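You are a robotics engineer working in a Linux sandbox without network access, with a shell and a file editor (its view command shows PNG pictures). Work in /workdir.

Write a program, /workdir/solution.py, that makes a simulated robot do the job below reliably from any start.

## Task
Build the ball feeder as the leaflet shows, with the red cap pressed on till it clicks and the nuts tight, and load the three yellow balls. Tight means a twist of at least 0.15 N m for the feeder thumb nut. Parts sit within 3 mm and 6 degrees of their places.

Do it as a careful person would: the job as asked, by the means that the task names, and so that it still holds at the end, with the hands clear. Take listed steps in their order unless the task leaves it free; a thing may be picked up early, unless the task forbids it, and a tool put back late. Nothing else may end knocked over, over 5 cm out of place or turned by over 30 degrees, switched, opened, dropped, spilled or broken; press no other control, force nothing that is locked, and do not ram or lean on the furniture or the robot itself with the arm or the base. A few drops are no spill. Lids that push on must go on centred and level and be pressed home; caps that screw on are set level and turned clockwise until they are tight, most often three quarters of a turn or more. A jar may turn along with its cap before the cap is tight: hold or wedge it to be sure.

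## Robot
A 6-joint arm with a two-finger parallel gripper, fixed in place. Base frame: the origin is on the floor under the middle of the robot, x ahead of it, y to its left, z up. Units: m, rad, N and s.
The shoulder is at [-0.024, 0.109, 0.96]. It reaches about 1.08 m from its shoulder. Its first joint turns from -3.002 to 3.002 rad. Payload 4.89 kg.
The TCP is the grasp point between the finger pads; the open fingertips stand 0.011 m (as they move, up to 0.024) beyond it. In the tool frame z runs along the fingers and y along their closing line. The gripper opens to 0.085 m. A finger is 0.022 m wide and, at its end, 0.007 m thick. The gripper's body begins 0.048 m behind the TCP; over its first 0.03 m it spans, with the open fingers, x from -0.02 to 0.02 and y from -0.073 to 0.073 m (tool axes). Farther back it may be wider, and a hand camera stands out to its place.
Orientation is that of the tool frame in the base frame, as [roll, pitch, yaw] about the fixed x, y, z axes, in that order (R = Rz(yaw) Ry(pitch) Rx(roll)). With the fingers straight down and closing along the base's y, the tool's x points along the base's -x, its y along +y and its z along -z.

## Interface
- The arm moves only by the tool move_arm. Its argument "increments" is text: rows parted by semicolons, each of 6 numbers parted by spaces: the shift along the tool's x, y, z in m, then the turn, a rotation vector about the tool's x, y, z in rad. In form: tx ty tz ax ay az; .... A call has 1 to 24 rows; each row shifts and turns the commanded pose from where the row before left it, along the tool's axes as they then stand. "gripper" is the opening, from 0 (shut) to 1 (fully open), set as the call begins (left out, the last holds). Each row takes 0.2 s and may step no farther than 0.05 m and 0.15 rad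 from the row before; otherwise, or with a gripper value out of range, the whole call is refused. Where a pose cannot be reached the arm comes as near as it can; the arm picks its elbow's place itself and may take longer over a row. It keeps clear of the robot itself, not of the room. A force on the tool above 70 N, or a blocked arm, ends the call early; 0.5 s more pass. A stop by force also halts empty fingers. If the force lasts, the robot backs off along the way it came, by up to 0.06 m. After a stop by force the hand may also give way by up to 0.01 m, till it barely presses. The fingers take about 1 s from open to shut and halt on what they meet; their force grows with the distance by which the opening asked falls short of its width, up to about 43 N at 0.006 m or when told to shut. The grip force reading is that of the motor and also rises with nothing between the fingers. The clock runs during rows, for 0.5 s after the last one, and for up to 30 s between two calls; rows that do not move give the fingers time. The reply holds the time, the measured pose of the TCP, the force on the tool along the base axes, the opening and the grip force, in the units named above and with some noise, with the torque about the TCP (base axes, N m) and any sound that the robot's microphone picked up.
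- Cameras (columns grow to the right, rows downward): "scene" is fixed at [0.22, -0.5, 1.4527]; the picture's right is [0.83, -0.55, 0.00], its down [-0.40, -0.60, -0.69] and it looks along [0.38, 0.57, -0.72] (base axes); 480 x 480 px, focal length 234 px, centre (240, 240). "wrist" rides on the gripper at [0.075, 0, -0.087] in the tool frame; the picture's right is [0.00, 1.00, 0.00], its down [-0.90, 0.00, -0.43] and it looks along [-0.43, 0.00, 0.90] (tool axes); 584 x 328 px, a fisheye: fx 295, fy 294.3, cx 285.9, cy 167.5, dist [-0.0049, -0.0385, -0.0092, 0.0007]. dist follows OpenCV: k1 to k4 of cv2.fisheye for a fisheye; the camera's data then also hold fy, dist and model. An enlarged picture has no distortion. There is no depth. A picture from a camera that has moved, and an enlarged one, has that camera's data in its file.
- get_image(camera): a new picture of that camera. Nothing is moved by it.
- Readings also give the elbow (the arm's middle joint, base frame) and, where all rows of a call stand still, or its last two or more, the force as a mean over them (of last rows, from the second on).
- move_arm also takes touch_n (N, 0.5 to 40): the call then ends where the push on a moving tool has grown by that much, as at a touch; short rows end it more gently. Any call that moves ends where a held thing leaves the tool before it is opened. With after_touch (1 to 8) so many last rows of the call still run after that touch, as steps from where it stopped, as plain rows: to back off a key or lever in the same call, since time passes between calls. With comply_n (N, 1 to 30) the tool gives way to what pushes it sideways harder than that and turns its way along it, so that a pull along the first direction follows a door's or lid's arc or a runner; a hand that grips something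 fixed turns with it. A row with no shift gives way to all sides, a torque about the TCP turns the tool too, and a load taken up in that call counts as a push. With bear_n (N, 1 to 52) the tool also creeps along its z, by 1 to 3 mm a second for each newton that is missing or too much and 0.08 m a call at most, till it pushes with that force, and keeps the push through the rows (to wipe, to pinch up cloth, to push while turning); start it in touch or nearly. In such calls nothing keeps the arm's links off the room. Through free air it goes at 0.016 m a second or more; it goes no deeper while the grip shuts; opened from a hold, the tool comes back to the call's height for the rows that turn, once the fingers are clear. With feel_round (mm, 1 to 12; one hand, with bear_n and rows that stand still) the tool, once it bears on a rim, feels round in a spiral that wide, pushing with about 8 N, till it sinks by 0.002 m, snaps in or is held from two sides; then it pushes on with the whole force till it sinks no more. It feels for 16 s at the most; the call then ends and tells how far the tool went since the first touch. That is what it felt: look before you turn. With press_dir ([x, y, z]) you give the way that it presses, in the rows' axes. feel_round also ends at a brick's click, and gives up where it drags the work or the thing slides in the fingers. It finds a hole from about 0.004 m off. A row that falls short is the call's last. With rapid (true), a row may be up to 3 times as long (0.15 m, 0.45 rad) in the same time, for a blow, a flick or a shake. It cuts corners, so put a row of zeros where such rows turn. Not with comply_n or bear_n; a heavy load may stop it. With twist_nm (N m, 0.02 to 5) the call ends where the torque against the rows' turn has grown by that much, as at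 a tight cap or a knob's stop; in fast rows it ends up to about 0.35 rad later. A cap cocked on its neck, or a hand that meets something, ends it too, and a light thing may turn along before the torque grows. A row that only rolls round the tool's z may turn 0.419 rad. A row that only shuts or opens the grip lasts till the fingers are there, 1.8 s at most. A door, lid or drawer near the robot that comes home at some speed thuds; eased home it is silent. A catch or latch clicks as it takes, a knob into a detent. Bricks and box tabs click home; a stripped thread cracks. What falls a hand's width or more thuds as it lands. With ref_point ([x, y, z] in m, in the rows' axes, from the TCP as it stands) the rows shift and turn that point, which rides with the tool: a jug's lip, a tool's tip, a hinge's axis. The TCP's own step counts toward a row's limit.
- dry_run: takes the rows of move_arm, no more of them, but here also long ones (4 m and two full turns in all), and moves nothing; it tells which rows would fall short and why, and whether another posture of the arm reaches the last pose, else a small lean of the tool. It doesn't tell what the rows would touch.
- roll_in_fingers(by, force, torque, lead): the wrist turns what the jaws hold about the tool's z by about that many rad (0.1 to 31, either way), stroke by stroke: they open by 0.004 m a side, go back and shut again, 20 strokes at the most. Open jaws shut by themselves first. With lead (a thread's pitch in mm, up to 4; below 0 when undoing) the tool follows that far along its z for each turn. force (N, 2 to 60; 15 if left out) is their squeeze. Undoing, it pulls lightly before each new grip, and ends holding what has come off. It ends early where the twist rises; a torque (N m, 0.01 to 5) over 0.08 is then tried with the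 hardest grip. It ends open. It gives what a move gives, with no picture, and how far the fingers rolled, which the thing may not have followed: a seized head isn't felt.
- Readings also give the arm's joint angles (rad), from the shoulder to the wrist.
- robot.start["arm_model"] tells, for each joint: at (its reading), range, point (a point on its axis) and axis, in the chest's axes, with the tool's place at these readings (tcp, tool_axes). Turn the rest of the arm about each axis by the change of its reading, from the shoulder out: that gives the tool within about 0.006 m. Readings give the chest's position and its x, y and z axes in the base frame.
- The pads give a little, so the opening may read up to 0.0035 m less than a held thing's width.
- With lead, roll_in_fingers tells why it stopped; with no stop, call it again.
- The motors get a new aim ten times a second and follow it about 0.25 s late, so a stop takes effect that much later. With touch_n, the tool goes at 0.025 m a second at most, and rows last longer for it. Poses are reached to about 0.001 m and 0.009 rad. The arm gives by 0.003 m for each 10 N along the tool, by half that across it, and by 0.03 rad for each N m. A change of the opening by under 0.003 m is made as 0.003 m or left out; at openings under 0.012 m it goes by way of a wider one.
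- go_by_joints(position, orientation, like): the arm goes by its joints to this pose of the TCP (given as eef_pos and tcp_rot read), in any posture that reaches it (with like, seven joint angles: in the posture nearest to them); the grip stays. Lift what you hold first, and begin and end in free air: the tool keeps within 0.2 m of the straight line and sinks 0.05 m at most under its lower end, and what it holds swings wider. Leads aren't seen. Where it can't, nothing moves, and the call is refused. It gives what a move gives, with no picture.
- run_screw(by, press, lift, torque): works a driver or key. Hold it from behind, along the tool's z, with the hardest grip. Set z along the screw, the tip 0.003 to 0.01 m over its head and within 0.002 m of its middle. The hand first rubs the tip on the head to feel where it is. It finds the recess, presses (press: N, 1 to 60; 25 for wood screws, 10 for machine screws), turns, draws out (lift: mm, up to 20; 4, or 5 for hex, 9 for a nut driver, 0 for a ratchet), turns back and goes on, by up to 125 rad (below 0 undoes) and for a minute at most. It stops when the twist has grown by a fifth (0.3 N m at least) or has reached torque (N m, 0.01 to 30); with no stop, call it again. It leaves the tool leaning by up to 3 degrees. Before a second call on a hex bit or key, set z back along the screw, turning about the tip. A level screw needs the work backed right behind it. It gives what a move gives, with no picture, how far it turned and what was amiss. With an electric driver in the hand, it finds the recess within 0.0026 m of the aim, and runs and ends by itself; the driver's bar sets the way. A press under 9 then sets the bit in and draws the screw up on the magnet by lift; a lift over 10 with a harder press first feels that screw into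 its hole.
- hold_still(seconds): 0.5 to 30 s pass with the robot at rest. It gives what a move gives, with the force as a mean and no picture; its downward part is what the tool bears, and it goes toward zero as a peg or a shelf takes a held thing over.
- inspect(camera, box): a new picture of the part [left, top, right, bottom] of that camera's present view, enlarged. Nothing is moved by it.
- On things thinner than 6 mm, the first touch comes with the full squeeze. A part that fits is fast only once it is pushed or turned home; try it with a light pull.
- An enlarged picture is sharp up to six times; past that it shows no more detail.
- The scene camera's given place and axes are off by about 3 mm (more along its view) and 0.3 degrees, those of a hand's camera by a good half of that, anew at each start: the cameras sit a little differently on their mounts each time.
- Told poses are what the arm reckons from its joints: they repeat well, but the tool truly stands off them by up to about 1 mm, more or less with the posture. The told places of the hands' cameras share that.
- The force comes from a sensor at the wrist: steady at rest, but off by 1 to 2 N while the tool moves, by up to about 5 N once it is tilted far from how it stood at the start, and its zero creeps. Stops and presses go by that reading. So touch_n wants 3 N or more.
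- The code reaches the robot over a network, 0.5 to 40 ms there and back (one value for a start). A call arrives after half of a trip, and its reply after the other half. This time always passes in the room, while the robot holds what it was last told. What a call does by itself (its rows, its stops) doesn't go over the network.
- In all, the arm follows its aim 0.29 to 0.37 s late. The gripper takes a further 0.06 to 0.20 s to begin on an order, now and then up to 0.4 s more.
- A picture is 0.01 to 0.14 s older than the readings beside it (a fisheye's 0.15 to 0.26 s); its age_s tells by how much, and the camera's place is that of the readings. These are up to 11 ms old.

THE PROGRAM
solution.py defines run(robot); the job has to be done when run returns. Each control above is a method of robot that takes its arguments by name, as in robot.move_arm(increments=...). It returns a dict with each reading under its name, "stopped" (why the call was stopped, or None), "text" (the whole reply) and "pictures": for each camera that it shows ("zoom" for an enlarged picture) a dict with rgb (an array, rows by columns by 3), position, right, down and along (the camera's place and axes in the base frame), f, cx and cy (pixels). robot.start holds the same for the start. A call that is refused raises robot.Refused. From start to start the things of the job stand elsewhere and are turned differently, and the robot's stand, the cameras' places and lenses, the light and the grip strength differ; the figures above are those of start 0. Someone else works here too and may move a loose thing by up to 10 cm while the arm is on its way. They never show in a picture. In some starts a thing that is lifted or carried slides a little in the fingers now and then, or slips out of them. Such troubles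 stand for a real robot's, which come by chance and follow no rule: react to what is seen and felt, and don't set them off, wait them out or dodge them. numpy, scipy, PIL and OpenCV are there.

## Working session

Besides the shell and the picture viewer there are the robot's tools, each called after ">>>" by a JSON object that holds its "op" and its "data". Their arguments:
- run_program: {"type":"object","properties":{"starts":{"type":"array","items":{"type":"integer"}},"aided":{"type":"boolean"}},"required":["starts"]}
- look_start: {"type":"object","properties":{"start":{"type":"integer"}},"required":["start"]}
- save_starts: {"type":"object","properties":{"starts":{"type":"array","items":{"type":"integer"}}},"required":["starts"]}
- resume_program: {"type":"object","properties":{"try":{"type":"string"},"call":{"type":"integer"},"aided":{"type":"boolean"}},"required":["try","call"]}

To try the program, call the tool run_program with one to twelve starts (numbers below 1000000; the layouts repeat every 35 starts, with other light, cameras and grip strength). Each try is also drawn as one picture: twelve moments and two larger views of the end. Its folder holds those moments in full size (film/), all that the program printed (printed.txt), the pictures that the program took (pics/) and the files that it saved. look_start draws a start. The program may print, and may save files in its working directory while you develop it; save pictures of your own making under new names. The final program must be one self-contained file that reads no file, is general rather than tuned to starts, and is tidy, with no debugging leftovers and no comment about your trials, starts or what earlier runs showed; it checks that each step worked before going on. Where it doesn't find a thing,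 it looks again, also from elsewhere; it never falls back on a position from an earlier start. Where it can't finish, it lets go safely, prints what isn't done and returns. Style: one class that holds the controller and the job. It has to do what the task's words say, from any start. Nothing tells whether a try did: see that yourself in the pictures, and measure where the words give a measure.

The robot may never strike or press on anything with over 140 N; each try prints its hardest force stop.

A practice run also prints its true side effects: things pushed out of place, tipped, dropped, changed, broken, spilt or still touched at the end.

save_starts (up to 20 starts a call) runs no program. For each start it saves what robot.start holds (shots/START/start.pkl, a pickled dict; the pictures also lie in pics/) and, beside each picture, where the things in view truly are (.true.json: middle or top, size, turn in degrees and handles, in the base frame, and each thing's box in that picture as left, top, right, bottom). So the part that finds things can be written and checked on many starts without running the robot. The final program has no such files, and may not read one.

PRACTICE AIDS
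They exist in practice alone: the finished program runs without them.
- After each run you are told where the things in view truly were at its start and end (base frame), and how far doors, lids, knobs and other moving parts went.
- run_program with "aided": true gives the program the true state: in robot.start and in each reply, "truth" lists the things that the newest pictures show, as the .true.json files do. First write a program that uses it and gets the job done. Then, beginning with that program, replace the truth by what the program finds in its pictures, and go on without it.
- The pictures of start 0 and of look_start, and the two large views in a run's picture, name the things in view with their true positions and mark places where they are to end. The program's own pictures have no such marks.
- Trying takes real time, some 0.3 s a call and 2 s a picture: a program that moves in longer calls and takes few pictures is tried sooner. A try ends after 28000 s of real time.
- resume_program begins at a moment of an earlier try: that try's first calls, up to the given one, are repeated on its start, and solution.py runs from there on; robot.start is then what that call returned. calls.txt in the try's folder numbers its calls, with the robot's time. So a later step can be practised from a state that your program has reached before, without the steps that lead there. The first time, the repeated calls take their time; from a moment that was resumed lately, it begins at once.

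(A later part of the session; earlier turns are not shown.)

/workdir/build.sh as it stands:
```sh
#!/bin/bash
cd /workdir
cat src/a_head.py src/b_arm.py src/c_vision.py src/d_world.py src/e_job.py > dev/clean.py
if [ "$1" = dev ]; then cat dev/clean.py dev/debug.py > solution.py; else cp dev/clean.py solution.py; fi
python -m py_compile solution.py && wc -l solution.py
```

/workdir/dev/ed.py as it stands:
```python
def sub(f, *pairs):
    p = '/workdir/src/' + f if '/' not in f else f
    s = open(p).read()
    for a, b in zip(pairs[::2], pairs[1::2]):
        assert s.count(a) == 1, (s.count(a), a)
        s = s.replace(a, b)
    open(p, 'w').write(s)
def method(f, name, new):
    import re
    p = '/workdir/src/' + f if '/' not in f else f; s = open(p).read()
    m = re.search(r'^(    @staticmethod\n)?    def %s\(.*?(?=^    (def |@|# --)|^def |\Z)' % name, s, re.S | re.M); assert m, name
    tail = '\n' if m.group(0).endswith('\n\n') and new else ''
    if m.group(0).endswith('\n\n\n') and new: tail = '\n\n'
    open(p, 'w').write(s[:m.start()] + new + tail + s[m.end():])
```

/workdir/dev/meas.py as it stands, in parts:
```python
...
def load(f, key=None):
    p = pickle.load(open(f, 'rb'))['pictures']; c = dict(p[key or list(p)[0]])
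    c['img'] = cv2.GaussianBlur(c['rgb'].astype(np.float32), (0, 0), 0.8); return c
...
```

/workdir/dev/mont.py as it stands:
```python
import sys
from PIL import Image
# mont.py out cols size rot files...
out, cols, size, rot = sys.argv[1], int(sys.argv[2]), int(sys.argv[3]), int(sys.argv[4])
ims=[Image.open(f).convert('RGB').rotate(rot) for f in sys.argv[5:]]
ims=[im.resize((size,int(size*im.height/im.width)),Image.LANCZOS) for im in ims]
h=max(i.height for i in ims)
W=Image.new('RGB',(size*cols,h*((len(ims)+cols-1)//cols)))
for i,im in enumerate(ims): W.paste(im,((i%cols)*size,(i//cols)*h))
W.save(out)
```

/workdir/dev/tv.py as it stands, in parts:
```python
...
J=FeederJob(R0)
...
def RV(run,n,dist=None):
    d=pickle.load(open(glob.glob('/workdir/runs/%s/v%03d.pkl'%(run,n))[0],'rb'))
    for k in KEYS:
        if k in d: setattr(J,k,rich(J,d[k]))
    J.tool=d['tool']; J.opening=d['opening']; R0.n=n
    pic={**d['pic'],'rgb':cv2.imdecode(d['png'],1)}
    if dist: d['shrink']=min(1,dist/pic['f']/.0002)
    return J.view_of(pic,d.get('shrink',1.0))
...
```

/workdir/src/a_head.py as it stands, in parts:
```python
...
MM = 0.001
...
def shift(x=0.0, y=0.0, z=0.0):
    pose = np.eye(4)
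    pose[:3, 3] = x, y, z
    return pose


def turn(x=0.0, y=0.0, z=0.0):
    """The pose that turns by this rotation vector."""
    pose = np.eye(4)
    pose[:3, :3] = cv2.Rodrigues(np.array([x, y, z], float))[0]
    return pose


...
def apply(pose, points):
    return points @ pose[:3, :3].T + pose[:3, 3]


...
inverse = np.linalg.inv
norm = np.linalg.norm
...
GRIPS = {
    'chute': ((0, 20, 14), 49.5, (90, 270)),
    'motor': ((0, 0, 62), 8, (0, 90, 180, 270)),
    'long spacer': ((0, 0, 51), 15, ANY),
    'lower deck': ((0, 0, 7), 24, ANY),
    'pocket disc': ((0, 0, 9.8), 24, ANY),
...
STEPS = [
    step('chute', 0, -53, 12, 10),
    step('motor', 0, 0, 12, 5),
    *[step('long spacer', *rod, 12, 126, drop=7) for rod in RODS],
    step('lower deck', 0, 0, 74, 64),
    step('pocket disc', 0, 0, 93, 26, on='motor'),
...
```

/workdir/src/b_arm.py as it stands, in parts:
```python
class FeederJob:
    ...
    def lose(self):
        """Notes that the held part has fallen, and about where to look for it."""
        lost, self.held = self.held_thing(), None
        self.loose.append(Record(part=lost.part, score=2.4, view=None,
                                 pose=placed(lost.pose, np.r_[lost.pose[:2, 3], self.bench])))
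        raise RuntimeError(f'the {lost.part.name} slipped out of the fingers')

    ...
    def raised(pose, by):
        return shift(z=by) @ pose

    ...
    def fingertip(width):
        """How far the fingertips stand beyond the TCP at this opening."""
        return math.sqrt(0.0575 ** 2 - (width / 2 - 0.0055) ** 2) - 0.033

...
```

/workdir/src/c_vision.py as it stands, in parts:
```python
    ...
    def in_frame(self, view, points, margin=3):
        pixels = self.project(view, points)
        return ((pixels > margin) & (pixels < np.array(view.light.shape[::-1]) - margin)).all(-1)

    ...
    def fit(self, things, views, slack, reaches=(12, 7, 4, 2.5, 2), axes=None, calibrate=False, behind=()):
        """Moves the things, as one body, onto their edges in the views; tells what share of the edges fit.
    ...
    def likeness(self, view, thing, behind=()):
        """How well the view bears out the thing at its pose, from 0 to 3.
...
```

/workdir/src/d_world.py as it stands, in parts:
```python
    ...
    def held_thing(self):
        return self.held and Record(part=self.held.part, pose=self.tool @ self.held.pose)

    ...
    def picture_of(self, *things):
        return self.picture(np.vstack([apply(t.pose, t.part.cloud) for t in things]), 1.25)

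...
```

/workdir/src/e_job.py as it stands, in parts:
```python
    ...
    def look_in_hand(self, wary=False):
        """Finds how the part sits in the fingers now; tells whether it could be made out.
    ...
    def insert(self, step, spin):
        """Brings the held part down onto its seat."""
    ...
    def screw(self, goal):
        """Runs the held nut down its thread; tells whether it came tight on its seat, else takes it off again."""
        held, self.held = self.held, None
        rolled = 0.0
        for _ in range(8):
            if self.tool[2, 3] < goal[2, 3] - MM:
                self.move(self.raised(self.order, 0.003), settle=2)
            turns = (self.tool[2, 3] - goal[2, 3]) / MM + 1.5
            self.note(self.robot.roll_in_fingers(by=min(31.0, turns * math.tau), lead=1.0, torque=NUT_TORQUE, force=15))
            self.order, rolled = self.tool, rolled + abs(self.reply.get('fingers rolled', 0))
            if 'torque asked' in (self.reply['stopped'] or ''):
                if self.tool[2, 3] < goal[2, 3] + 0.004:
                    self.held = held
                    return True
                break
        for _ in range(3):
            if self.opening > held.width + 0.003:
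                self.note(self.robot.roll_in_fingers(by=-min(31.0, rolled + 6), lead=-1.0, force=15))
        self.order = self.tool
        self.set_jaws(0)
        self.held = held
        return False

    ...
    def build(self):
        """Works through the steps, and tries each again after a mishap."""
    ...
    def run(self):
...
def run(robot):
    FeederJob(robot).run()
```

View /tmp/a.png

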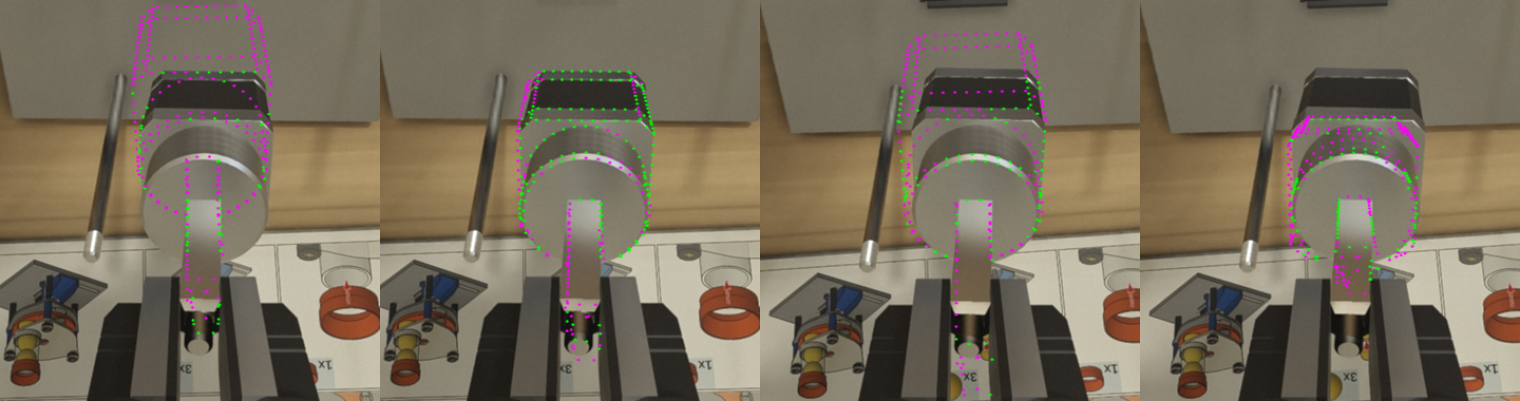

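```bash
cd /workdir; cat > /tmp/e.py <<'E'
import sys; sys.path.insert(0,'/workdir/dev')
from ed import *
method('e_job.py','look_in_hand','''    def look_in_hand(self, wary=False):
        """Finds how the part sits in the fingers now; tells whether it could be made out.

        One picture tells little of distance, so the part is first taken to be where it was, then to have
        slid up or down, and only then to have swung as well.
        """
        view = self.picture_of(self.held_thing())
        start, view.held = view.held, None
        axes = turn(z=math.atan2(-self.tool[0, 1], self.tool[1, 1]))
        pads = self.tool @ shift(z=self.fingertip(self.held.width) - 0.008)
        slides = np.arange(-0.003, apply(start.pose, start.part.cloud)[:, 2].max() - pads[2, 3] + 0.008, 0.003)
        swings = [side * angle for angle in (0.04, 0.12, 0.2, 0.3, 0.42, 0.55, 0.7, 0.9) for side in (1, -1)]
        tight, loose = [1e-4, 7e-4, 2.5e-4, 0.003, 0.003, 0.03], [0.002, 7e-4, 0.002, 0.005, 0.1, 0.03]
        best = Record(score=-1)
        for doubt, slack, changes in ((0.0, loose if wary else tight, [(0, 0)]), (0.1, tight, itertools.product(slides, [0])),
                                      (0.3, loose, itertools.product(slides[1::2], swings))):
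            for slide, swing in changes:
                trial = Record(part=start.part, pose=self.raised(pads @ turn(y=swing) @ inverse(pads) @ start.pose, -slide))
                share = self.fit([trial], [view], slack, axes=axes)
                shown = [self.in_frame(view, apply(t.pose, t.part.cloud)).mean() for t in (start, trial)]
                trial.likeness = self.likeness(view, trial) - max(0.0, shown[0] - shown[1])
                trial.score = trial.likeness + share / 2 - doubt
                best = max(best, trial, key=lambda option: option.score)
            if best.score > 2.4:
                break
        if best.likeness > 1.65:
            self.held.pose = inverse(self.tool) @ best.pose
        elif start.part.name == 'ball':
            self.lose()
        return best.likeness > 1.65
''')
E
python3 /tmp/e.py; ./build.sh dev; cat > dev/mock.py <<'E'
# smoke test: kinematic fake robot, vision stubbed out
exec(open('/workdir/dev/tv.py').read())
L=lambda *a: None
v=RV('021_start15',359); PIC=pickle.load(open('/workdir/runs/021_start15/v359.pkl','rb'))
class Fake:
    Refused=ValueError; n=0; T=J.tool.copy(); w=.085; rolls=0; jam=False
    def rep(s,**k): return dict(eef_pos=s.T[:3,3].tolist(),tcp_rot=Rotation.from_matrix(s.T[:3,:3]).as_euler('xyz').tolist(),opening=s.w,force=[0,0,0],**{'stopped':None,**k})
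    def move_arm(s,increments,gripper=None,**k):
        for r in increments.split(';'):
            r=[float(x) for x in r.split()]; assert norm(r[:3])<=.05 and norm(r[3:])<=.15,(r); s.T=s.T@shift(*r[:3])@turn(*r[3:])
        if gripper is not None: s.w=max(gripper*.085,GRIPS[STEPS[len(J.built)-1].name][1]*MM-.003 if gripper==0 else 0)
        return s.rep(heard='snap')
    def hold_still(s,**k): return s.rep()
    def roll_in_fingers(s,by,lead,**k):
        s.rolls+=1; by=min(abs(by),15); s.T=s.T@shift(z=lead*by/math.tau*MM); s.w=.036 if lead>0 else .023
        return s.rep(stopped='the twist at the wrist rose to the torque asked for' if s.rolls%3==0 or s.jam else None,**{'fingers rolled':by})
F=J.robot=Fake(); J.order=J.tool
def pic(*a,**k):
    v.tool=J.tool; v.held=J.held_thing(); J.lastview=v; return v
J.picture=pic; J.fit=lambda *a,**k:.9; J.likeness=lambda *a,**k:2.5
def find(name,near=None):
    t=Record(part=J.parts[name],pose=shift(.62,-.15,.748),view=v,score=3); return t
J.find=find; J.loose=[]; J.clutter=J.clutter[:0]
J.built=J.built[:1]; J.build(); print('built',len(J.built))
J.built=J.built[:13]; F.jam=True; J.find_base=lambda:None; J.scan=lambda *a:None; J.run()
E
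python3 dev/mock.py; cat > /tmp/t.py <<'E'
exec(open('/workdir/dev/tv.py').read())
L=print
for n in (58,64,70):
    v0=RV('021_start15',58); h=J.held; v=RV('021_start15',n); J.held=h; v.held=J.held_thing(); J.picture_of=lambda *a: v; J.lastview=v; J.look_in_hand()
import re
for s in (0,15):
  for l in open('/workdir/runs/021_start%d/log.txt'%s):
    m=re.match(r'  inhand (.*) view (\d+)',l)
    if m and m[1] in('tube','collar','lower deck','top deck','nut'):
        v=RV('021_start%d'%s,int(m[2])); J.picture_of=lambda *a: v; J.lastview=v; J.look_in_hand()
E
python3 /tmp/t.py
```

```text
1604 solution.py
Trying again: the chute does not go onto its seat.
Trying again: the chute does not go onto its seat.
Trying again: the chute does not go onto its seat.
Trying again: the chute does not go onto its seat.
Trying again: the chute does not go onto its seat.
  inhand motor view 58 like 2.29 moved [-2.01  1.4  29.07] [ -0.71 -10.63   0.16] True 2.0s
  inhand motor view 64 like 2.24 moved [-1.51  1.24 28.14] [ -0.75 -10.15   0.  ] True 2.0s
  inhand motor view 70 like 2.19 moved [-13.04   1.03  33.94] [ -0.14 -40.69  -0.02] True 2.0s
  inhand lower deck view 150 like 2.17 moved [ 0.06 -0.97  0.47] [0.09 0.06 0.08] True 0.0s
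  inhand top deck view 312 like 2.42 moved [0.1  0.46 0.07] [ 0.14 -0.06 -0.06] True 0.0s
  inhand nut view 336 like 2.29 moved [-0.07 -0.33 -0.21] [0.01 0.09 0.09] True 0.0s
  inhand nut view 369 like 2.05 moved [0.06 0.36 0.52] [-0.    0.05 -0.02] True 0.5s
  inhand nut view 399 like 2.38 moved [ 0.06 -1.22  0.32] [-0.   -0.02 -0.01] True 0.0s
  inhand tube view 431 like 1.99 moved [0.13 0.81 0.15] [ 0.03 -0.05  0.06] True 1.1s
  inhand collar view 451 like 2.03 moved [-0.15 -0.57 -0.3 ] [0.06 0.21 0.1 ] True 1.2s
  inhand lower deck view 207 like 2.19 moved [-0.07 -0.59  0.33] [-0.01  0.01  0.14] True 0.0s
  inhand top deck view 347 like 2.32 moved [-0.04 -0.59  0.46] [ 0.06  0.04 -0.27] True 0.0s
  inhand nut view 380 like 2.13 moved [-0.17 -0.17 -0.85] [0.01 0.06 0.23] True 0.5s
  inhand nut view 413 like 2.34 moved [-0.01 -0.97  0.01] [0.01 0.02 0.1 ] True 0.0s
  inhand nut view 443 like 2.26 moved [-0.12 -0.22 -0.53] [0.02 0.06 0.12] True 0.0s
  inhand tube view 483 like 1.93 moved [-0.06  0.57  0.02] [ 0.03 -0.14  0.03] True 1.2s
  inhand collar view 506 like 2.06 moved [ 0.04 -0.24  0.23] [ 0.05  0.03 -0.07] True 1.4sTraceback (most recent call last):
  File "/workdir/dev/mock.py", line 24, in <module>
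    J.built=J.built[:1]; J.build(); print('built',len(J.built))
                         ~~~~~~~^^
  File "<string>", line 1456, in build
  File "<string>", line 1521, in <lambda>
  File "<string>", line 1574, in _
  File "<string>", line 1425, in fit_part
  File "<string>", line 1366, in insert
RuntimeError: the chute does not go onto its seat
```

```bash
cd /workdir; cat > /tmp/e.py <<'E'
import sys; sys.path.insert(0,'/workdir/dev')
from ed import *
sub('e_job.py',"trial.score = trial.likeness + share / 2 - doubt","trial.score = trial.likeness + share / 2 - doubt - abs(swing) / 2","(0.3, loose, itertools","(0.25, loose, itertools")
sub('/workdir/dev/mock.py',"J.picture=pic;","low=J.lower; J.lower=lambda g,b,*a,**k: low(g,0,*a,**k); J.picture=pic;")
E
python3 /tmp/e.py; ./build.sh dev; python3 dev/mock.py; python3 /tmp/t.py | head -3; cat dev/opt.py
```

```text
1604 solution.py
built 21
The feeder is built and loaded.
  inhand motor view 58 like 2.29 moved [-2.01  1.4  29.07] [ -0.71 -10.63   0.16] True 2.2s
  inhand motor view 64 like 2.24 moved [-1.51  1.24 28.14] [ -0.75 -10.15   0.  ] True 2.2s
  inhand motor view 70 like 2.11 moved [ 0.7   1.23 24.86] [-0.91 -8.51 -0.64] True 2.2s
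dict()
```

```bash
cd /workdir; sed -i 's/if self.tool\[2, 3\] < goal\[2, 3\] + 0.004:/if self.tool[2, 3] < goal[2, 3] + 0.0033:/' src/e_job.py; ./build.sh dev; python3 dev/mock.py
```

```text
1604 solution.py
built 21
The feeder is built and loaded.
```

>>> {"op": "run_program", "data": {"starts": [36,42,44,46,49,51,53,54]}}

```text
start 36: the program ran to its end; ended at 1590 s after 684 calls; force stops 0; side effects: none; picture: runs/022_start36/film.png
truly, at the start (base frame, m): feeder base middle [0.668, 0.15, 0.809], turned -90.0 degrees; gear motor middle [0.704, 0.473, 0.801], turned 144.0 degrees; ball chute middle [0.536, -0.17, 0.764], turned 5.0 degrees; lower deck middle [0.536, 0.335, 0.757], turned -179.0 degrees; pocket disc middle [0.57, 0.536, 0.757], turned -70.0 degrees; top deck middle [0.748, 0.36, 0.756], turned -90.0 degrees; long spacer middle [0.736, 0.0, 0.779], turned -90.0 degrees; short spacer middle [0.801, -0.194, 0.747], turned 84.0 degrees; feeder ball middle [0.56, -0.24, 0.768], turned -90.0 degrees; long spacer middle [0.736, -0.05, 0.779], turned -90.0 degrees; short spacer middle [0.529, -0.053, 0.769], turned 129.0 degrees; feeder ball middle [0.634, -0.24, 0.768], turned -90.0 degrees; long spacer middle [0.736, -0.1, 0.779], turned -90.0 degrees; short spacer middle [0.629, -0.067, 0.769], turned -90.0 degrees; feeder ball middle [0.708, -0.24, 0.768], turned -90.0 degrees; feeder tube middle [0.825, -0.162, 0.763], turned -99.0 degrees
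truly, at the end (base frame, m): feeder base middle [0.668, 0.151, 0.809], turned -90.0 degrees; ball chute middle [0.614, 0.151, 0.768], turned -90.0 degrees; lower deck middle [0.667, 0.159, 0.823], turned -90.0 degrees; pocket disc middle [0.667, 0.151, 0.842], turned -90.0 degrees; top deck middle [0.668, 0.158, 0.869], turned -90.0 degrees; feeder ball middle [0.667, 0.11, 0.918], turned -95.0 degrees; feeder tube middle [0.668, 0.111, 0.906], turned -144.0 degrees; loading collar middle [0.669, 0.11, 0.949], turned -12.0 degrees; feeder thumb nut middle [0.732, 0.114, 0.874], turned -86.0 degrees; feeder thumb nut middle [0.603, 0.114, 0.874], turned -48.0 degrees; feeder thumb nut middle [0.667, 0.225, 0.874], turned 17.0 degrees; shaft cap middle [0.667, 0.151, 0.858], turned -34.0 degrees; ball feeder leaflet middle [0.972, 0.187, 0.873], turned -89.0 degrees; feeder parts board middle [0.648, -0.12, 0.75], turned -90.0 degrees
Trying again: the pocket disc is no longer where it was.
Trying again: the fingers did not close on the short spacer.
Trying again: the fingers did not close on the short spacer.
Trying again: the fingers did not close on the nut.
The feeder is built and loaded.

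start 42: the program ran to its end; ended at 1421 s after 563 calls; force stops 0; side effects: none; picture: runs/022_start42/film.png
truly, at the start (base frame, m): feeder base middle [0.718, 0.25, 0.809], turned -90.0 degrees; gear motor middle [0.804, 0.645, 0.801], turned -37.0 degrees; ball chute middle [0.631, 0.032, 0.764], turned 98.0 degrees; lower deck middle [0.618, 0.46, 0.757], turned -90.0 degrees; pocket disc middle [0.578, 0.654, 0.757], turned -166.0 degrees; top deck middle [0.798, 0.46, 0.756], turned -90.0 degrees; feeder ball middle [0.624, -0.133, 0.768], turned -93.0 degrees; feeder ball middle [0.698, -0.136, 0.768], turned -93.0 degrees; long spacer middle [0.807, -0.002, 0.779], turned -93.0 degrees; short spacer middle [0.714, 0.008, 0.769], turned 4.0 degrees; feeder ball middle [0.772, -0.14, 0.768], turned -93.0 degrees; feeder tube middle [0.801, -0.069, 0.788], turned -93.0 degrees; loading collar middle [0.711, -0.069, 0.761], turned -93.0 degrees; feeder thumb nut middle [0.702, 0.074, 0.756], turned -170.0 degrees; feeder thumb nut middle [0.639, -0.072, 0.756], turned 134.0 degrees; shaft cap middle [0.598, -0.071, 0.754], turned -103.0 degrees
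truly, at the end (base frame, m): feeder base middle [0.718, 0.25, 0.809], turned -90.0 degrees; ball chute middle [0.665, 0.25, 0.768], turned -90.0 degrees; lower deck middle [0.718, 0.258, 0.823], turned -90.0 degrees; pocket disc middle [0.718, 0.25, 0.842], turned 180.0 degrees; top deck middle [0.718, 0.258, 0.869], turned -90.0 degrees; feeder ball middle [0.717, 0.209, 0.919], turned -53.0 degrees; feeder tube middle [0.718, 0.21, 0.906], turned -92.0 degrees; loading collar middle [0.718, 0.21, 0.949], turned -21.0 degrees; feeder thumb nut middle [0.654, 0.213, 0.874], turned 164.0 degrees; feeder thumb nut middle [0.782, 0.213, 0.874], turned -12.0 degrees; feeder thumb nut middle [0.718, 0.324, 0.874], turned 83.0 degrees; shaft cap middle [0.718, 0.25, 0.858], turned -49.0 degrees; ball feeder leaflet middle [1.026, 0.339, 0.873], turned -98.0 degrees; feeder parts board middle [0.718, -0.017, 0.75], turned -93.0 degrees
Trying again: the top deck is no longer where it was.
The feeder is built and loaded.

start 44: the program ran to its end; ended at 1394 s after 583 calls; force stops 0; side effects: none; picture: runs/022_start44/film.png
truly, at the start (base frame, m): feeder base middle [0.788, 0.209, 0.809], turned -90.0 degrees; gear motor middle [0.795, 0.58, 0.801], turned -78.0 degrees; ball chute middle [0.655, -0.086, 0.764], turned -75.0 degrees; lower deck middle [0.66, 0.41, 0.757], turned -87.0 degrees; pocket disc middle [0.62, 0.585, 0.757], turned -66.0 degrees; top deck middle [0.84, 0.419, 0.756], turned -87.0 degrees; long spacer middle [0.837, 0.053, 0.779], turned -87.0 degrees; short spacer middle [0.805, 0.073, 0.769], turned 78.0 degrees; feeder ball middle [0.748, 0.052, 0.768], turned -6.0 degrees; long spacer middle [0.84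, 0.003, 0.779], turned -87.0 degrees; short spacer middle [0.642, -0.006, 0.769], turned 179.0 degrees; feeder ball middle [0.749, -0.193, 0.768], turned -87.0 degrees; long spacer middle [0.843, -0.047, 0.779], turned -87.0 degrees; short spacer middle [0.693, -0.012, 0.769], turned -75.0 degrees; feeder ball middle [0.822, -0.189, 0.768], turned -87.0 degrees; feeder tube middle [0.904, -0.053, 0.784], turned -103.0 degrees
truly, at the end (base frame, m): feeder base middle [0.789, 0.21, 0.809], turned -90.0 degrees; gear motor middle [0.789, 0.21, 0.805], turned -90.0 degrees; ball chute middle [0.736, 0.21, 0.768], turned -90.0 degrees; lower deck middle [0.789, 0.218, 0.823], turned -90.0 degrees; pocket disc middle [0.789, 0.21, 0.842], turned -90.0 degrees; top deck middle [0.789, 0.218, 0.869], turned -90.0 degrees; long spacer middle [0.725, 0.174, 0.783], turned -70.0 degrees; feeder ball middle [0.788, 0.171, 0.919], turned 15.0 degrees; long spacer middle [0.853, 0.173, 0.783], turned -63.0 degrees; feeder ball middle [0.789, 0.169, 0.879], turned -104.0 degrees; feeder tube middle [0.789, 0.17, 0.906], turned -105.0 degrees; loading collar middle [0.789, 0.17, 0.949], turned -12.0 degrees; feeder thumb nut middle [0.853, 0.173, 0.874], turned 74.0 degrees; feeder thumb nut middle [0.789, 0.284, 0.874], turned -62.0 degrees; feeder thumb nut middle [0.724, 0.173, 0.874], turned 42.0 degrees; shaft cap middle [0.789, 0.21, 0.858], turned -146.0 degrees
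Trying again: the collar is no longer where it was.
Trying again: the ball slipped out of the fingers.
The feeder is built and loaded.

start 46: the program ran to its end; ended at 555 s after 313 calls; force stops 0; side effects: none; picture: runs/022_start46/film.png
truly, at the start (base frame, m): feeder base middle [0.622, 0.214, 0.809], turned -178.0 degrees; gear motor middle [0.741, 0.578, 0.801], turned -44.0 degrees; ball chute middle [0.561, -0.048, 0.764], turned -90.0 degrees; lower deck middle [0.573, 0.427, 0.757], turned -88.0 degrees; pocket disc middle [0.569, 0.603, 0.757], turned -68.0 degrees; top deck middle [0.753, 0.434, 0.756], turned -88.0 degrees; long spacer middle [0.736, 0.05, 0.779], turned -90.0 degrees; short spacer middle [0.704, 0.023, 0.769], turned 32.0 degrees; feeder ball middle [0.525, -0.189, 0.768], turned 52.0 degrees; long spacer middle [0.736, 0.0, 0.779], turned -90.0 degrees; short spacer middle [0.559, -0.137, 0.769], turned 8.0 degrees; feeder ball middle [0.634, -0.19, 0.768], turned -90.0 degrees; long spacer middle [0.736, -0.05, 0.779], turned -90.0 degrees; short spacer middle [0.524, 0.028, 0.769], turned 49.0 degrees; feeder ball middle [0.76, -0.185, 0.768], turned -54.0 degrees; feeder tube middle [0.8, 0.019, 0.784], turned 114.0 degrees
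truly, at the end (base frame, m): feeder base middle [0.622, 0.214, 0.809], turned -178.0 degrees; gear motor middle [0.622, 0.214, 0.805], turned -89.0 degrees; lower deck middle [0.63, 0.214, 0.823], turned -178.0 degrees; pocket disc middle [0.622, 0.214, 0.842], turned -88.0 degrees; top deck middle [0.753, 0.434, 0.756], turned -88.0 degrees; long spacer middle [0.696, 0.216, 0.783], turned -98.0 degrees; short spacer middle [0.704, 0.023, 0.769], turned 32.0 degrees; feeder ball middle [0.525, -0.189, 0.768], turned 52.0 degrees; long spacer middle [0.588, 0.149, 0.783], turned -80.0 degrees; short spacer middle [0.559, -0.137, 0.769], turned 8.0 degrees; feeder ball middle [0.634, -0.19, 0.768], turned -90.0 degrees; short spacer middle [0.524, 0.028, 0.769], turned 49.0 degrees; feeder ball middle [0.76, -0.185, 0.768], turned -54.0 degrees; feeder tube middle [0.8, 0.019, 0.784], turned 114.0 degrees; loading collar middle [0.643, -0.122, 0.761], turned -90.0 degrees; feeder thumb nut middle [0.532, 0.084, 0.75], turned 170.0 degrees
Trying again: a finger met something beside the cap.
Trying again: a finger met something beside the cap.
Trying again: a finger met something beside the cap.
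Trying again: the fingers can not get at the cap.
Trying again: the fingers can not get at the cap.
Giving up: the fingers did not close on the cap. Not fitted: cap, short spacer, short spacer, short spacer, top deck, nut, nut, nut, tube, collar, ball, ball, ball.

start 49: the program ran to its end; ended at 654 s after 324 calls; force stops 0; side effects: feeder long0 on the floor; picture: runs/022_start49/film.png
truly, at the start (base frame, m): feeder base middle [0.723, 0.196, 0.809], turned -90.0 degrees; gear motor middle [0.803, 0.604, 0.801], turned -50.0 degrees; ball chute middle [0.572, -0.058, 0.764], turned 89.0 degrees; lower deck middle [0.617, 0.406, 0.757], turned 179.0 degrees; pocket disc middle [0.658, 0.59, 0.757], turned 95.0 degrees; top deck middle [0.791, 0.432, 0.756], turned -90.0 degrees; long spacer middle [0.786, 0.05, 0.779], turned -90.0 degrees; short spacer middle [0.812, -0.188, 0.769], turned -63.0 degrees; feeder ball middle [0.61, -0.19, 0.768], turned -90.0 degrees; long spacer middle [0.786, 0.0, 0.779], turned -90.0 degrees; short spacer middle [0.626, -0.122, 0.769], turned 41.0 degrees; feeder ball middle [0.684, -0.19, 0.768], turned -90.0 degrees; long spacer middle [0.786, -0.05, 0.779], turned -90.0 degrees; short spacer middle [0.727, 0.018, 0.769], turned 29.0 degrees; feeder ball middle [0.758, -0.19, 0.768], turned -90.0 degrees; feeder tube middle [0.783, -0.118, 0.788], turned -90.0 degrees
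truly, at the end (base frame, m): feeder base middle [0.723, 0.196, 0.809], turned -90.0 degrees; lower deck middle [0.617, 0.406, 0.757], turned 179.0 degrees; pocket disc middle [0.658, 0.59, 0.757], turned 95.0 degrees; feeder ball middle [0.61, -0.19, 0.768], turned -90.0 degrees; feeder ball middle [0.684, -0.19, 0.768], turned -90.0 degrees; feeder ball middle [0.758, -0.19, 0.768], turned -90.0 degrees; feeder tube middle [0.783, -0.118, 0.788], turned -90.0 degrees; loading collar middle [0.693, -0.122, 0.761], turned -90.0 degrees; green lead middle [0.614, 0.861, 0.743]; green plug middle [0.702, 0.904, 0.746], turned -90.0 degrees; green plug middle [0.702, 0.816, 0.746], turned -90.0 degrees; yellow plug middle [0.703, 0.951, 0.746], turned -90.0 degrees; feeder plate board middle [0.701, 0.512, 0.744], turned -90.0 degrees
Trying again: the long spacer slipped out of the fingers.
Trying again: a finger met something beside the long spacer.
Trying again: the fingers did not close on the long spacer.
Trying again: the long spacer slipped out of the fingers.
Trying again: no long spacer could be made out.
Trying again: the fingers can not get at the long spacer.
Giving up: the fingers can not get at the long spacer. Not fitted: long spacer, lower deck, pocket disc, cap, short spacer, short spacer, short spacer, top deck, nut, nut, nut, tube, collar, ball, ball, ball.

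start 51: the program ran to its end; ended at 1438 s after 583 calls; force stops 0; side effects: none; picture: runs/022_start51/film.png
truly, at the start (base frame, m): feeder base middle [0.666, 0.238, 0.809], turned 1.0 degrees; gear motor middle [0.69, 0.594, 0.801], turned -86.0 degrees; ball chute middle [0.561, 0.002, 0.764], turned -90.0 degrees; lower deck middle [0.568, 0.46, 0.757], turned -90.0 degrees; pocket disc middle [0.537, 0.635, 0.757], turned 22.0 degrees; top deck middle [0.76, 0.432, 0.756], turned -177.0 degrees; long spacer middle [0.736, 0.1, 0.779], turned -90.0 degrees; feeder ball middle [0.581, -0.111, 0.768], turned 115.0 degrees; feeder ball middle [0.634, -0.14, 0.768], turned -90.0 degrees; feeder ball middle [0.708, -0.14, 0.768], turned -90.0 degrees; feeder tube middle [0.795, -0.065, 0.784], turned 42.0 degrees; loading collar middle [0.534, 0.106, 0.76], turned 1.0 degrees; feeder thumb nut middle [0.546, -0.068, 0.756], turned -119.0 degrees; feeder thumb nut middle [0.643, -0.07, 0.756], turned 14.0 degrees
truly, at the end (base frame, m): feeder base middle [0.666, 0.238, 0.809], turned 1.0 degrees; ball chute middle [0.668, 0.185, 0.768], turned 1.0 degrees; lower deck middle [0.658, 0.238, 0.823], turned 1.0 degrees; pocket disc middle [0.666, 0.238, 0.842], turned 1.0 degrees; top deck middle [0.658, 0.238, 0.869], turned 1.0 degrees; feeder ball middle [0.707, 0.24, 0.919], turned -89.0 degrees; feeder tube middle [0.707, 0.239, 0.906], turned 41.0 degrees; loading collar middle [0.707, 0.239, 0.949], turned 8.0 degrees; feeder thumb nut middle [0.592, 0.236, 0.874], turned -100.0 degrees; feeder thumb nut middle [0.705, 0.175, 0.874], turned -27.0 degrees; feeder thumb nut middle [0.701, 0.303, 0.874], turned -62.0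 degrees; shaft cap middle [0.666, 0.238, 0.858], turned 143.0 degrees; ball feeder leaflet middle [0.985, 0.167, 0.873], turned -82.0 degrees; feeder plate board middle [0.658, 0.54, 0.744], turned -90.0 degrees
The feeder is built and loaded.

start 53: the program ran to its end; ended at 1164 s after 532 calls; force stops 0; side effects: none; picture: runs/022_start53/film.png
truly, at the start (base frame, m): feeder base middle [0.723, 0.155, 0.809], turned -92.0 degrees; gear motor middle [0.847, 0.506, 0.801], turned -147.0 degrees; ball chute middle [0.676, -0.108, 0.764], turned -89.0 degrees; lower deck middle [0.672, 0.362, 0.757], turned -91.0 degrees; pocket disc middle [0.632, 0.552, 0.757], turned 81.0 degrees; top deck middle [0.852, 0.358, 0.756], turned -91.0 degrees; long spacer middle [0.849, -0.005, 0.779], turned -89.0 degrees; short spacer middle [0.683, 0.0, 0.769], turned -107.0 degrees; feeder ball middle [0.685, -0.2, 0.768], turned 26.0 degrees; long spacer middle [0.85, -0.055, 0.779], turned -89.0 degrees; short spacer middle [0.767, -0.125, 0.769], turned -9.0 degrees; feeder ball middle [0.753, -0.248, 0.768], turned -89.0 degrees; long spacer middle [0.851, -0.105, 0.779], turned -89.0 degrees; short spacer middle [0.795, -0.107, 0.769], turned -89.0 degrees; feeder ball middle [0.827, -0.246, 0.768], turned -89.0 degrees; feeder tube middle [0.85, -0.173, 0.788], turned -89.0 degrees
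truly, at the end (base frame, m): feeder base middle [0.723, 0.154, 0.809], turned -92.0 degrees; ball chute middle [0.67, 0.156, 0.768], turned -92.0 degrees; lower deck middle [0.723, 0.162, 0.823], turned -92.0 degrees; pocket disc middle [0.723, 0.154, 0.842], turned -2.0 degrees; top deck middle [0.723, 0.162, 0.869], turned -92.0 degrees; short spacer middle [0.657, 0.119, 0.84], turned -85.0 degrees; feeder ball middle [0.685, -0.2, 0.768], turned 26.0 degrees; long spacer middle [0.726, 0.228, 0.783], turned -82.0 degrees; feeder ball middle [0.753, -0.248, 0.768], turned -89.0 degrees; long spacer middle [0.658, 0.12, 0.783], turned -28.0 degrees; feeder ball middle [0.827, -0.246, 0.768], turned -89.0 degrees; feeder tube middle [0.85, -0.173, 0.788], turned -89.0 degrees; loading collar middle [0.76, -0.179, 0.761], turned -89.0 degrees; feeder thumb nut middle [0.598, -0.01, 0.748], turned -135.0 degrees; feeder thumb nut middle [0.725, 0.228, 0.874], turned 148.0 degrees; shaft cap middle [0.723, 0.154, 0.858], turned 127.0 degrees
Trying again: a finger met something beside the pocket disc.
Trying again: the fingers can not get at the nut.
Trying again: the fingers can not get at the nut.
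Trying again: the fingers can not get at the nut.
Trying again: the fingers can not get at the nut.
Trying again: the fingers can not get at the nut.
Giving up: the fingers can not get at the nut. Not fitted: nut, tube, collar, ball, ball, ball.

start 54: the program ran to its end; ended at 1988 s after 718 calls; force stops 0; side effects: none; picture: runs/022_start54/film.png
truly, at the start (base frame, m): feeder base middle [0.604, 0.153, 0.809], turned 173.0 degrees; gear motor middle [0.649, 0.519, 0.801], turned 18.0 degrees; ball chute middle [0.516, -0.097, 0.764], turned -91.0 degrees; lower deck middle [0.519, 0.377, 0.757], turned -91.0 degrees; pocket disc middle [0.525, 0.553, 0.757], turned -71.0 degrees; top deck middle [0.699, 0.373, 0.756], turned -91.0 degrees; long spacer middle [0.693, -0.003, 0.779], turned -91.0 degrees; short spacer middle [0.545, 0.025, 0.769], turned 106.0 degrees; feeder ball middle [0.512, -0.239, 0.768], turned -91.0 degrees; long spacer middle [0.692, -0.053, 0.779], turned -91.0 degrees; short spacer middle [0.609, 0.019, 0.769], turned 107.0 degrees; feeder ball middle [0.586, -0.24, 0.768], turned -91.0 degrees; long spacer middle [0.691, -0.103, 0.779], turned -91.0 degrees; short spacer middle [0.624, -0.109, 0.769], turned 67.0 degrees; feeder ball middle [0.707, -0.247, 0.768], turned -28.0 degrees; feeder tube middle [0.686, -0.171, 0.788], turned -91.0 degrees
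truly, at the end (base frame, m): feeder base middle [0.604, 0.153, 0.809], turned 173.0 degrees; lower deck middle [0.612, 0.152, 0.823], turned 173.0 degrees; pocket disc middle [0.604, 0.153, 0.842], turned -97.0 degrees; top deck middle [0.611, 0.152, 0.869], turned 173.0 degrees; feeder ball middle [0.565, 0.159, 0.879], turned -93.0 degrees; feeder ball middle [0.563, 0.157, 0.919], turned -75.0 degrees; feeder tube middle [0.564, 0.158, 0.906], turned -83.0 degrees; loading collar middle [0.565, 0.158, 0.949], turned -26.0 degrees; feeder thumb nut middle [0.559, 0.094, 0.874], turned 89.0 degrees; feeder thumb nut middle [0.677, 0.144, 0.874], turned -36.0 degrees; feeder thumb nut middle [0.575, 0.221, 0.874], turned 139.0 degrees; shaft cap middle [0.604, 0.153, 0.858], turned -104.0 degrees; ball feeder leaflet middle [0.924, 0.094, 0.873], turned -93.0 degrees; feeder plate board middle [0.611, 0.455, 0.744], turned -91.0 degrees
Trying again: the nut is no longer where it was.
Trying again: a finger met something beside the nut.
Trying again: the ball is not to be seen on its seat.
The feeder is built and loaded.
```

```bash
cd /workdir; grep -h END runs/022_*/log.txt | tr '\n' ' '; cat > dev/show.sh <<'E'
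#!/bin/bash
# show.sh RUN FROMCALL TOCALL [all]: log lines between calls
awk -v a=$2 -v b=$3 '/^   #/{n=substr($1,2)+0} n>=a && n<=b' /workdir/runs/$1/log.txt | if [ -n "$4" ]; then sed -E 's/ M=\[[^]]*\]//; s/stopped in //' | cut -c1-${W:-175}; else grep -v '^   #' | cut -c1-${W:-175}; fi
E
chmod +x dev/show.sh; grep -n -E "^(STEP 7|MISHAP)" runs/022_start46/log.txt | head; dev/show.sh 022_start46 185 313 | grep -v -E "align|scan" | head -50
```

```text
END calls 684 wall 2888 END calls 563 wall 2764 END calls 583 wall 2543 END calls 313 wall 838 END calls 324 wall 902 END calls 583 wall 2737 END calls 532 wall 2155 END calls 718 wall 4097 230:STEP 7 cap after call 195 wall 551
254:MISHAP a finger met something beside the cap
256:STEP 7 cap after call 214 wall 598
284:MISHAP a finger met something beside the cap
286:STEP 7 cap after call 237 wall 652
309:MISHAP a finger met something beside the cap
311:STEP 7 cap after call 255 wall 701
335:MISHAP the fingers can not get at the cap
337:STEP 7 cap after call 271 wall 743
361:MISHAP the fingers can not get at the cap
  lower left -0.4
  fit seated pocket disc view 195 share 0.90 like 2.46 moved [0.37 0.26 0.02] [-0.04 -0.14 -0.25] 
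STEP 7 cap after call 195 wall 551
  tri cap True view 199 mid [659.75  91.28 748.55] foot -0.2 tilt 94.2 like 2.30 views 197 199 0.5s
  plan cap 0.0s None
  spot [584.7  450.41 740.12]
  tri cap True view 206 mid [659.94  91.66 748.62] foot 0.2 tilt 90.0 like 2.33 views 204 206 0.5s
  plan cap 0.1s None
  plan cap 0.3s cost 2.43 width 17 take [ -0.    -0.   118.62] put [ 0. -0. 30.]
  fit take cap view 210 share 0.69 like 2.38 moved [-0.31 -0.14 -0.  ] [-0.   -0.    0.31] 
MISHAP a finger met something beside the cap
STEP 7 cap after call 214 wall 598
  tri cap True view 218 mid [659.34  92.57 747.67] foot -1.6 tilt 82.4 like 2.17 views 216 218 0.4s
  plan cap 0.0s None
  spot [631.49 436.12 740.12]
  tri cap True view 229 mid [659.43  91.8  748.35] foot -0.4 tilt 88.4 like 2.18 views 227 229 0.4s
  plan cap 0.2s None
  plan cap 0.5s cost 3.08 width 13 take [  8.74 -12.3   29.22] put [ 0. -0. 30.]
  fit take cap view 233 share 0.55 like 2.16 moved [ 0.04 -0.14 -0.  ] [-0.   -0.    0.53] 
MISHAP a finger met something beside the cap
STEP 7 cap after call 237 wall 652
  tri cap True view 241 mid [659.8   91.74 748.8 ] foot 0.2 tilt 90.0 like 2.50 views 239 241 0.5s
  plan cap 0.2s None
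  spot [588.18 459.57 740.12]
  tri cap True view 248 mid [659.63  91.68 748.8 ] foot 0.2 tilt 90.0 like 2.47 views 246 248 0.6s
  plan cap 0.2s None
  plan cap 0.7s cost 5.50 width 17 take [ 30.59  17.   -60.94] put [ 0. 35.  0.]
  fit take cap view 251 share 0.50 like 2.03 moved [ 0.54  0.24 -0.  ] [-0.   0.  -0.1] 
MISHAP a finger met something beside the cap
STEP 7 cap after call 255 wall 701
  tri cap True view 259 mid [660.37  91.37 748.44] foot 0.2 tilt 90.0 like 2.66 views 257 259 0.6s
  plan cap 0.2s None
  spot [602.82 440.28 740.12]
  tri cap True view 270 mid [660.08  91.33 748.8 ] foot 0.2 tilt 90.0 like 2.57 views 268 270 0.6s
  plan cap 0.2s None
  plan cap 0.5s None
  plan cap 0.1s None
  plan cap 0.2s None
  plan cap 0.4s None
  plan cap 0.1s None
MISHAP the fingers can not get at the cap
STEP 7 cap after call 271 wall 743
  tri cap True view 275 mid [660.21  91.3  748.8 ] foot 0.2 tilt 90.0 like 2.56 views 273 275 0.5s
  plan cap 0.2s None
  spot [606.01 441.13 740.12]
  tri cap True view 286 mid [659.97  91.36 748.79] foot 0.2 tilt 90.0 like 2.56 views 284 286 0.5s
  plan cap 0.2s None
  plan cap 0.5s None
  plan cap 0.2s None
  plan cap 0.2s None
```

```bash
cd /workdir; R=runs/022_start46; R2=runs/022_start53; dev/show.sh 022_start53 440 532 | grep -E "STEP|tri|plan|MISHAP" | head -12; python3 dev/mont.py /tmp/a.png 3 440 0 $R/d197_*.jpg $R/d199_*.jpg $R/d210_*.jpg $(ls $R2/d4[3-9]*_tri*.jpg | tail -1) $(ls $R2/d5*_scan.jpg | tail -1) $(ls $R2/d5*_tri*.jpg | tail -1); dev/show.sh 022_start46 209 214 1; grep "touch_n.*stopped" $R/log.txt | tail -3 | cut -c1-150
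```

```text
  tri nut True view 451 mid [598.03 -10.66 748.25] foot -0.5 tilt 176.2 like 2.38 views 449 451 0.9s
  plan nut 0.0s None
  plan nut 0.0s None
  plan nut 0.0s None
  plan nut 0.0s None
  plan nut 0.0s None
  plan nut 0.0s None
MISHAP the fingers can not get at the nut
STEP 14 nut after call 452 wall 2004
  tri nut True view 456 mid [598.05 -10.85 748.26] foot -0.4 tilt 176.7 like 2.45 views 454 456 0.9s
  plan nut 0.0s None
  tri nut True view 467 mid [597.98 -10.66 748.48] foot -0.4 tilt 175.7 like 2.45 views 465 467 0.9s
   #209 t380 move {'touch_n': 5} n=13 p=[663.6  86.6 796.8] F=[-0.1, 0.2, 0.2] w=27.2 g=0  
  fit take cap view 210 share 0.69 like 2.38 moved [-0.31 -0.14 -0.  ] [-0.   -0.    0.31] 
   #211 t381 move  n=1 p=[662.   86.5 797. ] F=[-0.1, 0.0, -0.2] w=27.2 g=0  
  align 1 calls, miss [ 0.5  -0.25 -0.71] [-0.21  0.35  0.21]
   #212 t384 move {'touch_n': 4} n=10 p=[661.9  86.3 771.8] F=[0.1, 0.1, 0.6] w=27.2 g=0 row 10: the force on the tool 
   #213 t385 move  n=3 p=[662.   86.3 796.3] F=[-0.1, 0.0, -0.2] w=27.2 g=0  
MISHAP a finger met something beside the cap
   #214 t389 move  n=13 p=[661.5  86.2 923.8] F=[0.0, 0.2, -0.2] w=27.2 g=0  
STEP 7 cap after call 214 wall 598
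   #212 t384 move {'touch_n': 4} n=10 p=[661.9  86.3 771.8] F=[0.1, 0.1, 0.6] M=[-0.02, 0.02, 0.0] w=27.2 g=0 stopped in row 10: the force on the tool
   #235 t424 move {'touch_n': 4} n=9 p=[654.2  88.  774.2] F=[0.6, 0.6, 0.6] M=[-0.07, 0.14, -0.04] w=23.2 g=0 stopped in row 9: the force on the tool
   #253 t455 move {'touch_n': 4} n=7 p=[675.5  64.6 773.7] F=[-0.1, 0.5, 0.6] M=[-0.05, -0.04, 0.0] w=26.7 g=0 stopped in row 6: the force on the tool
```

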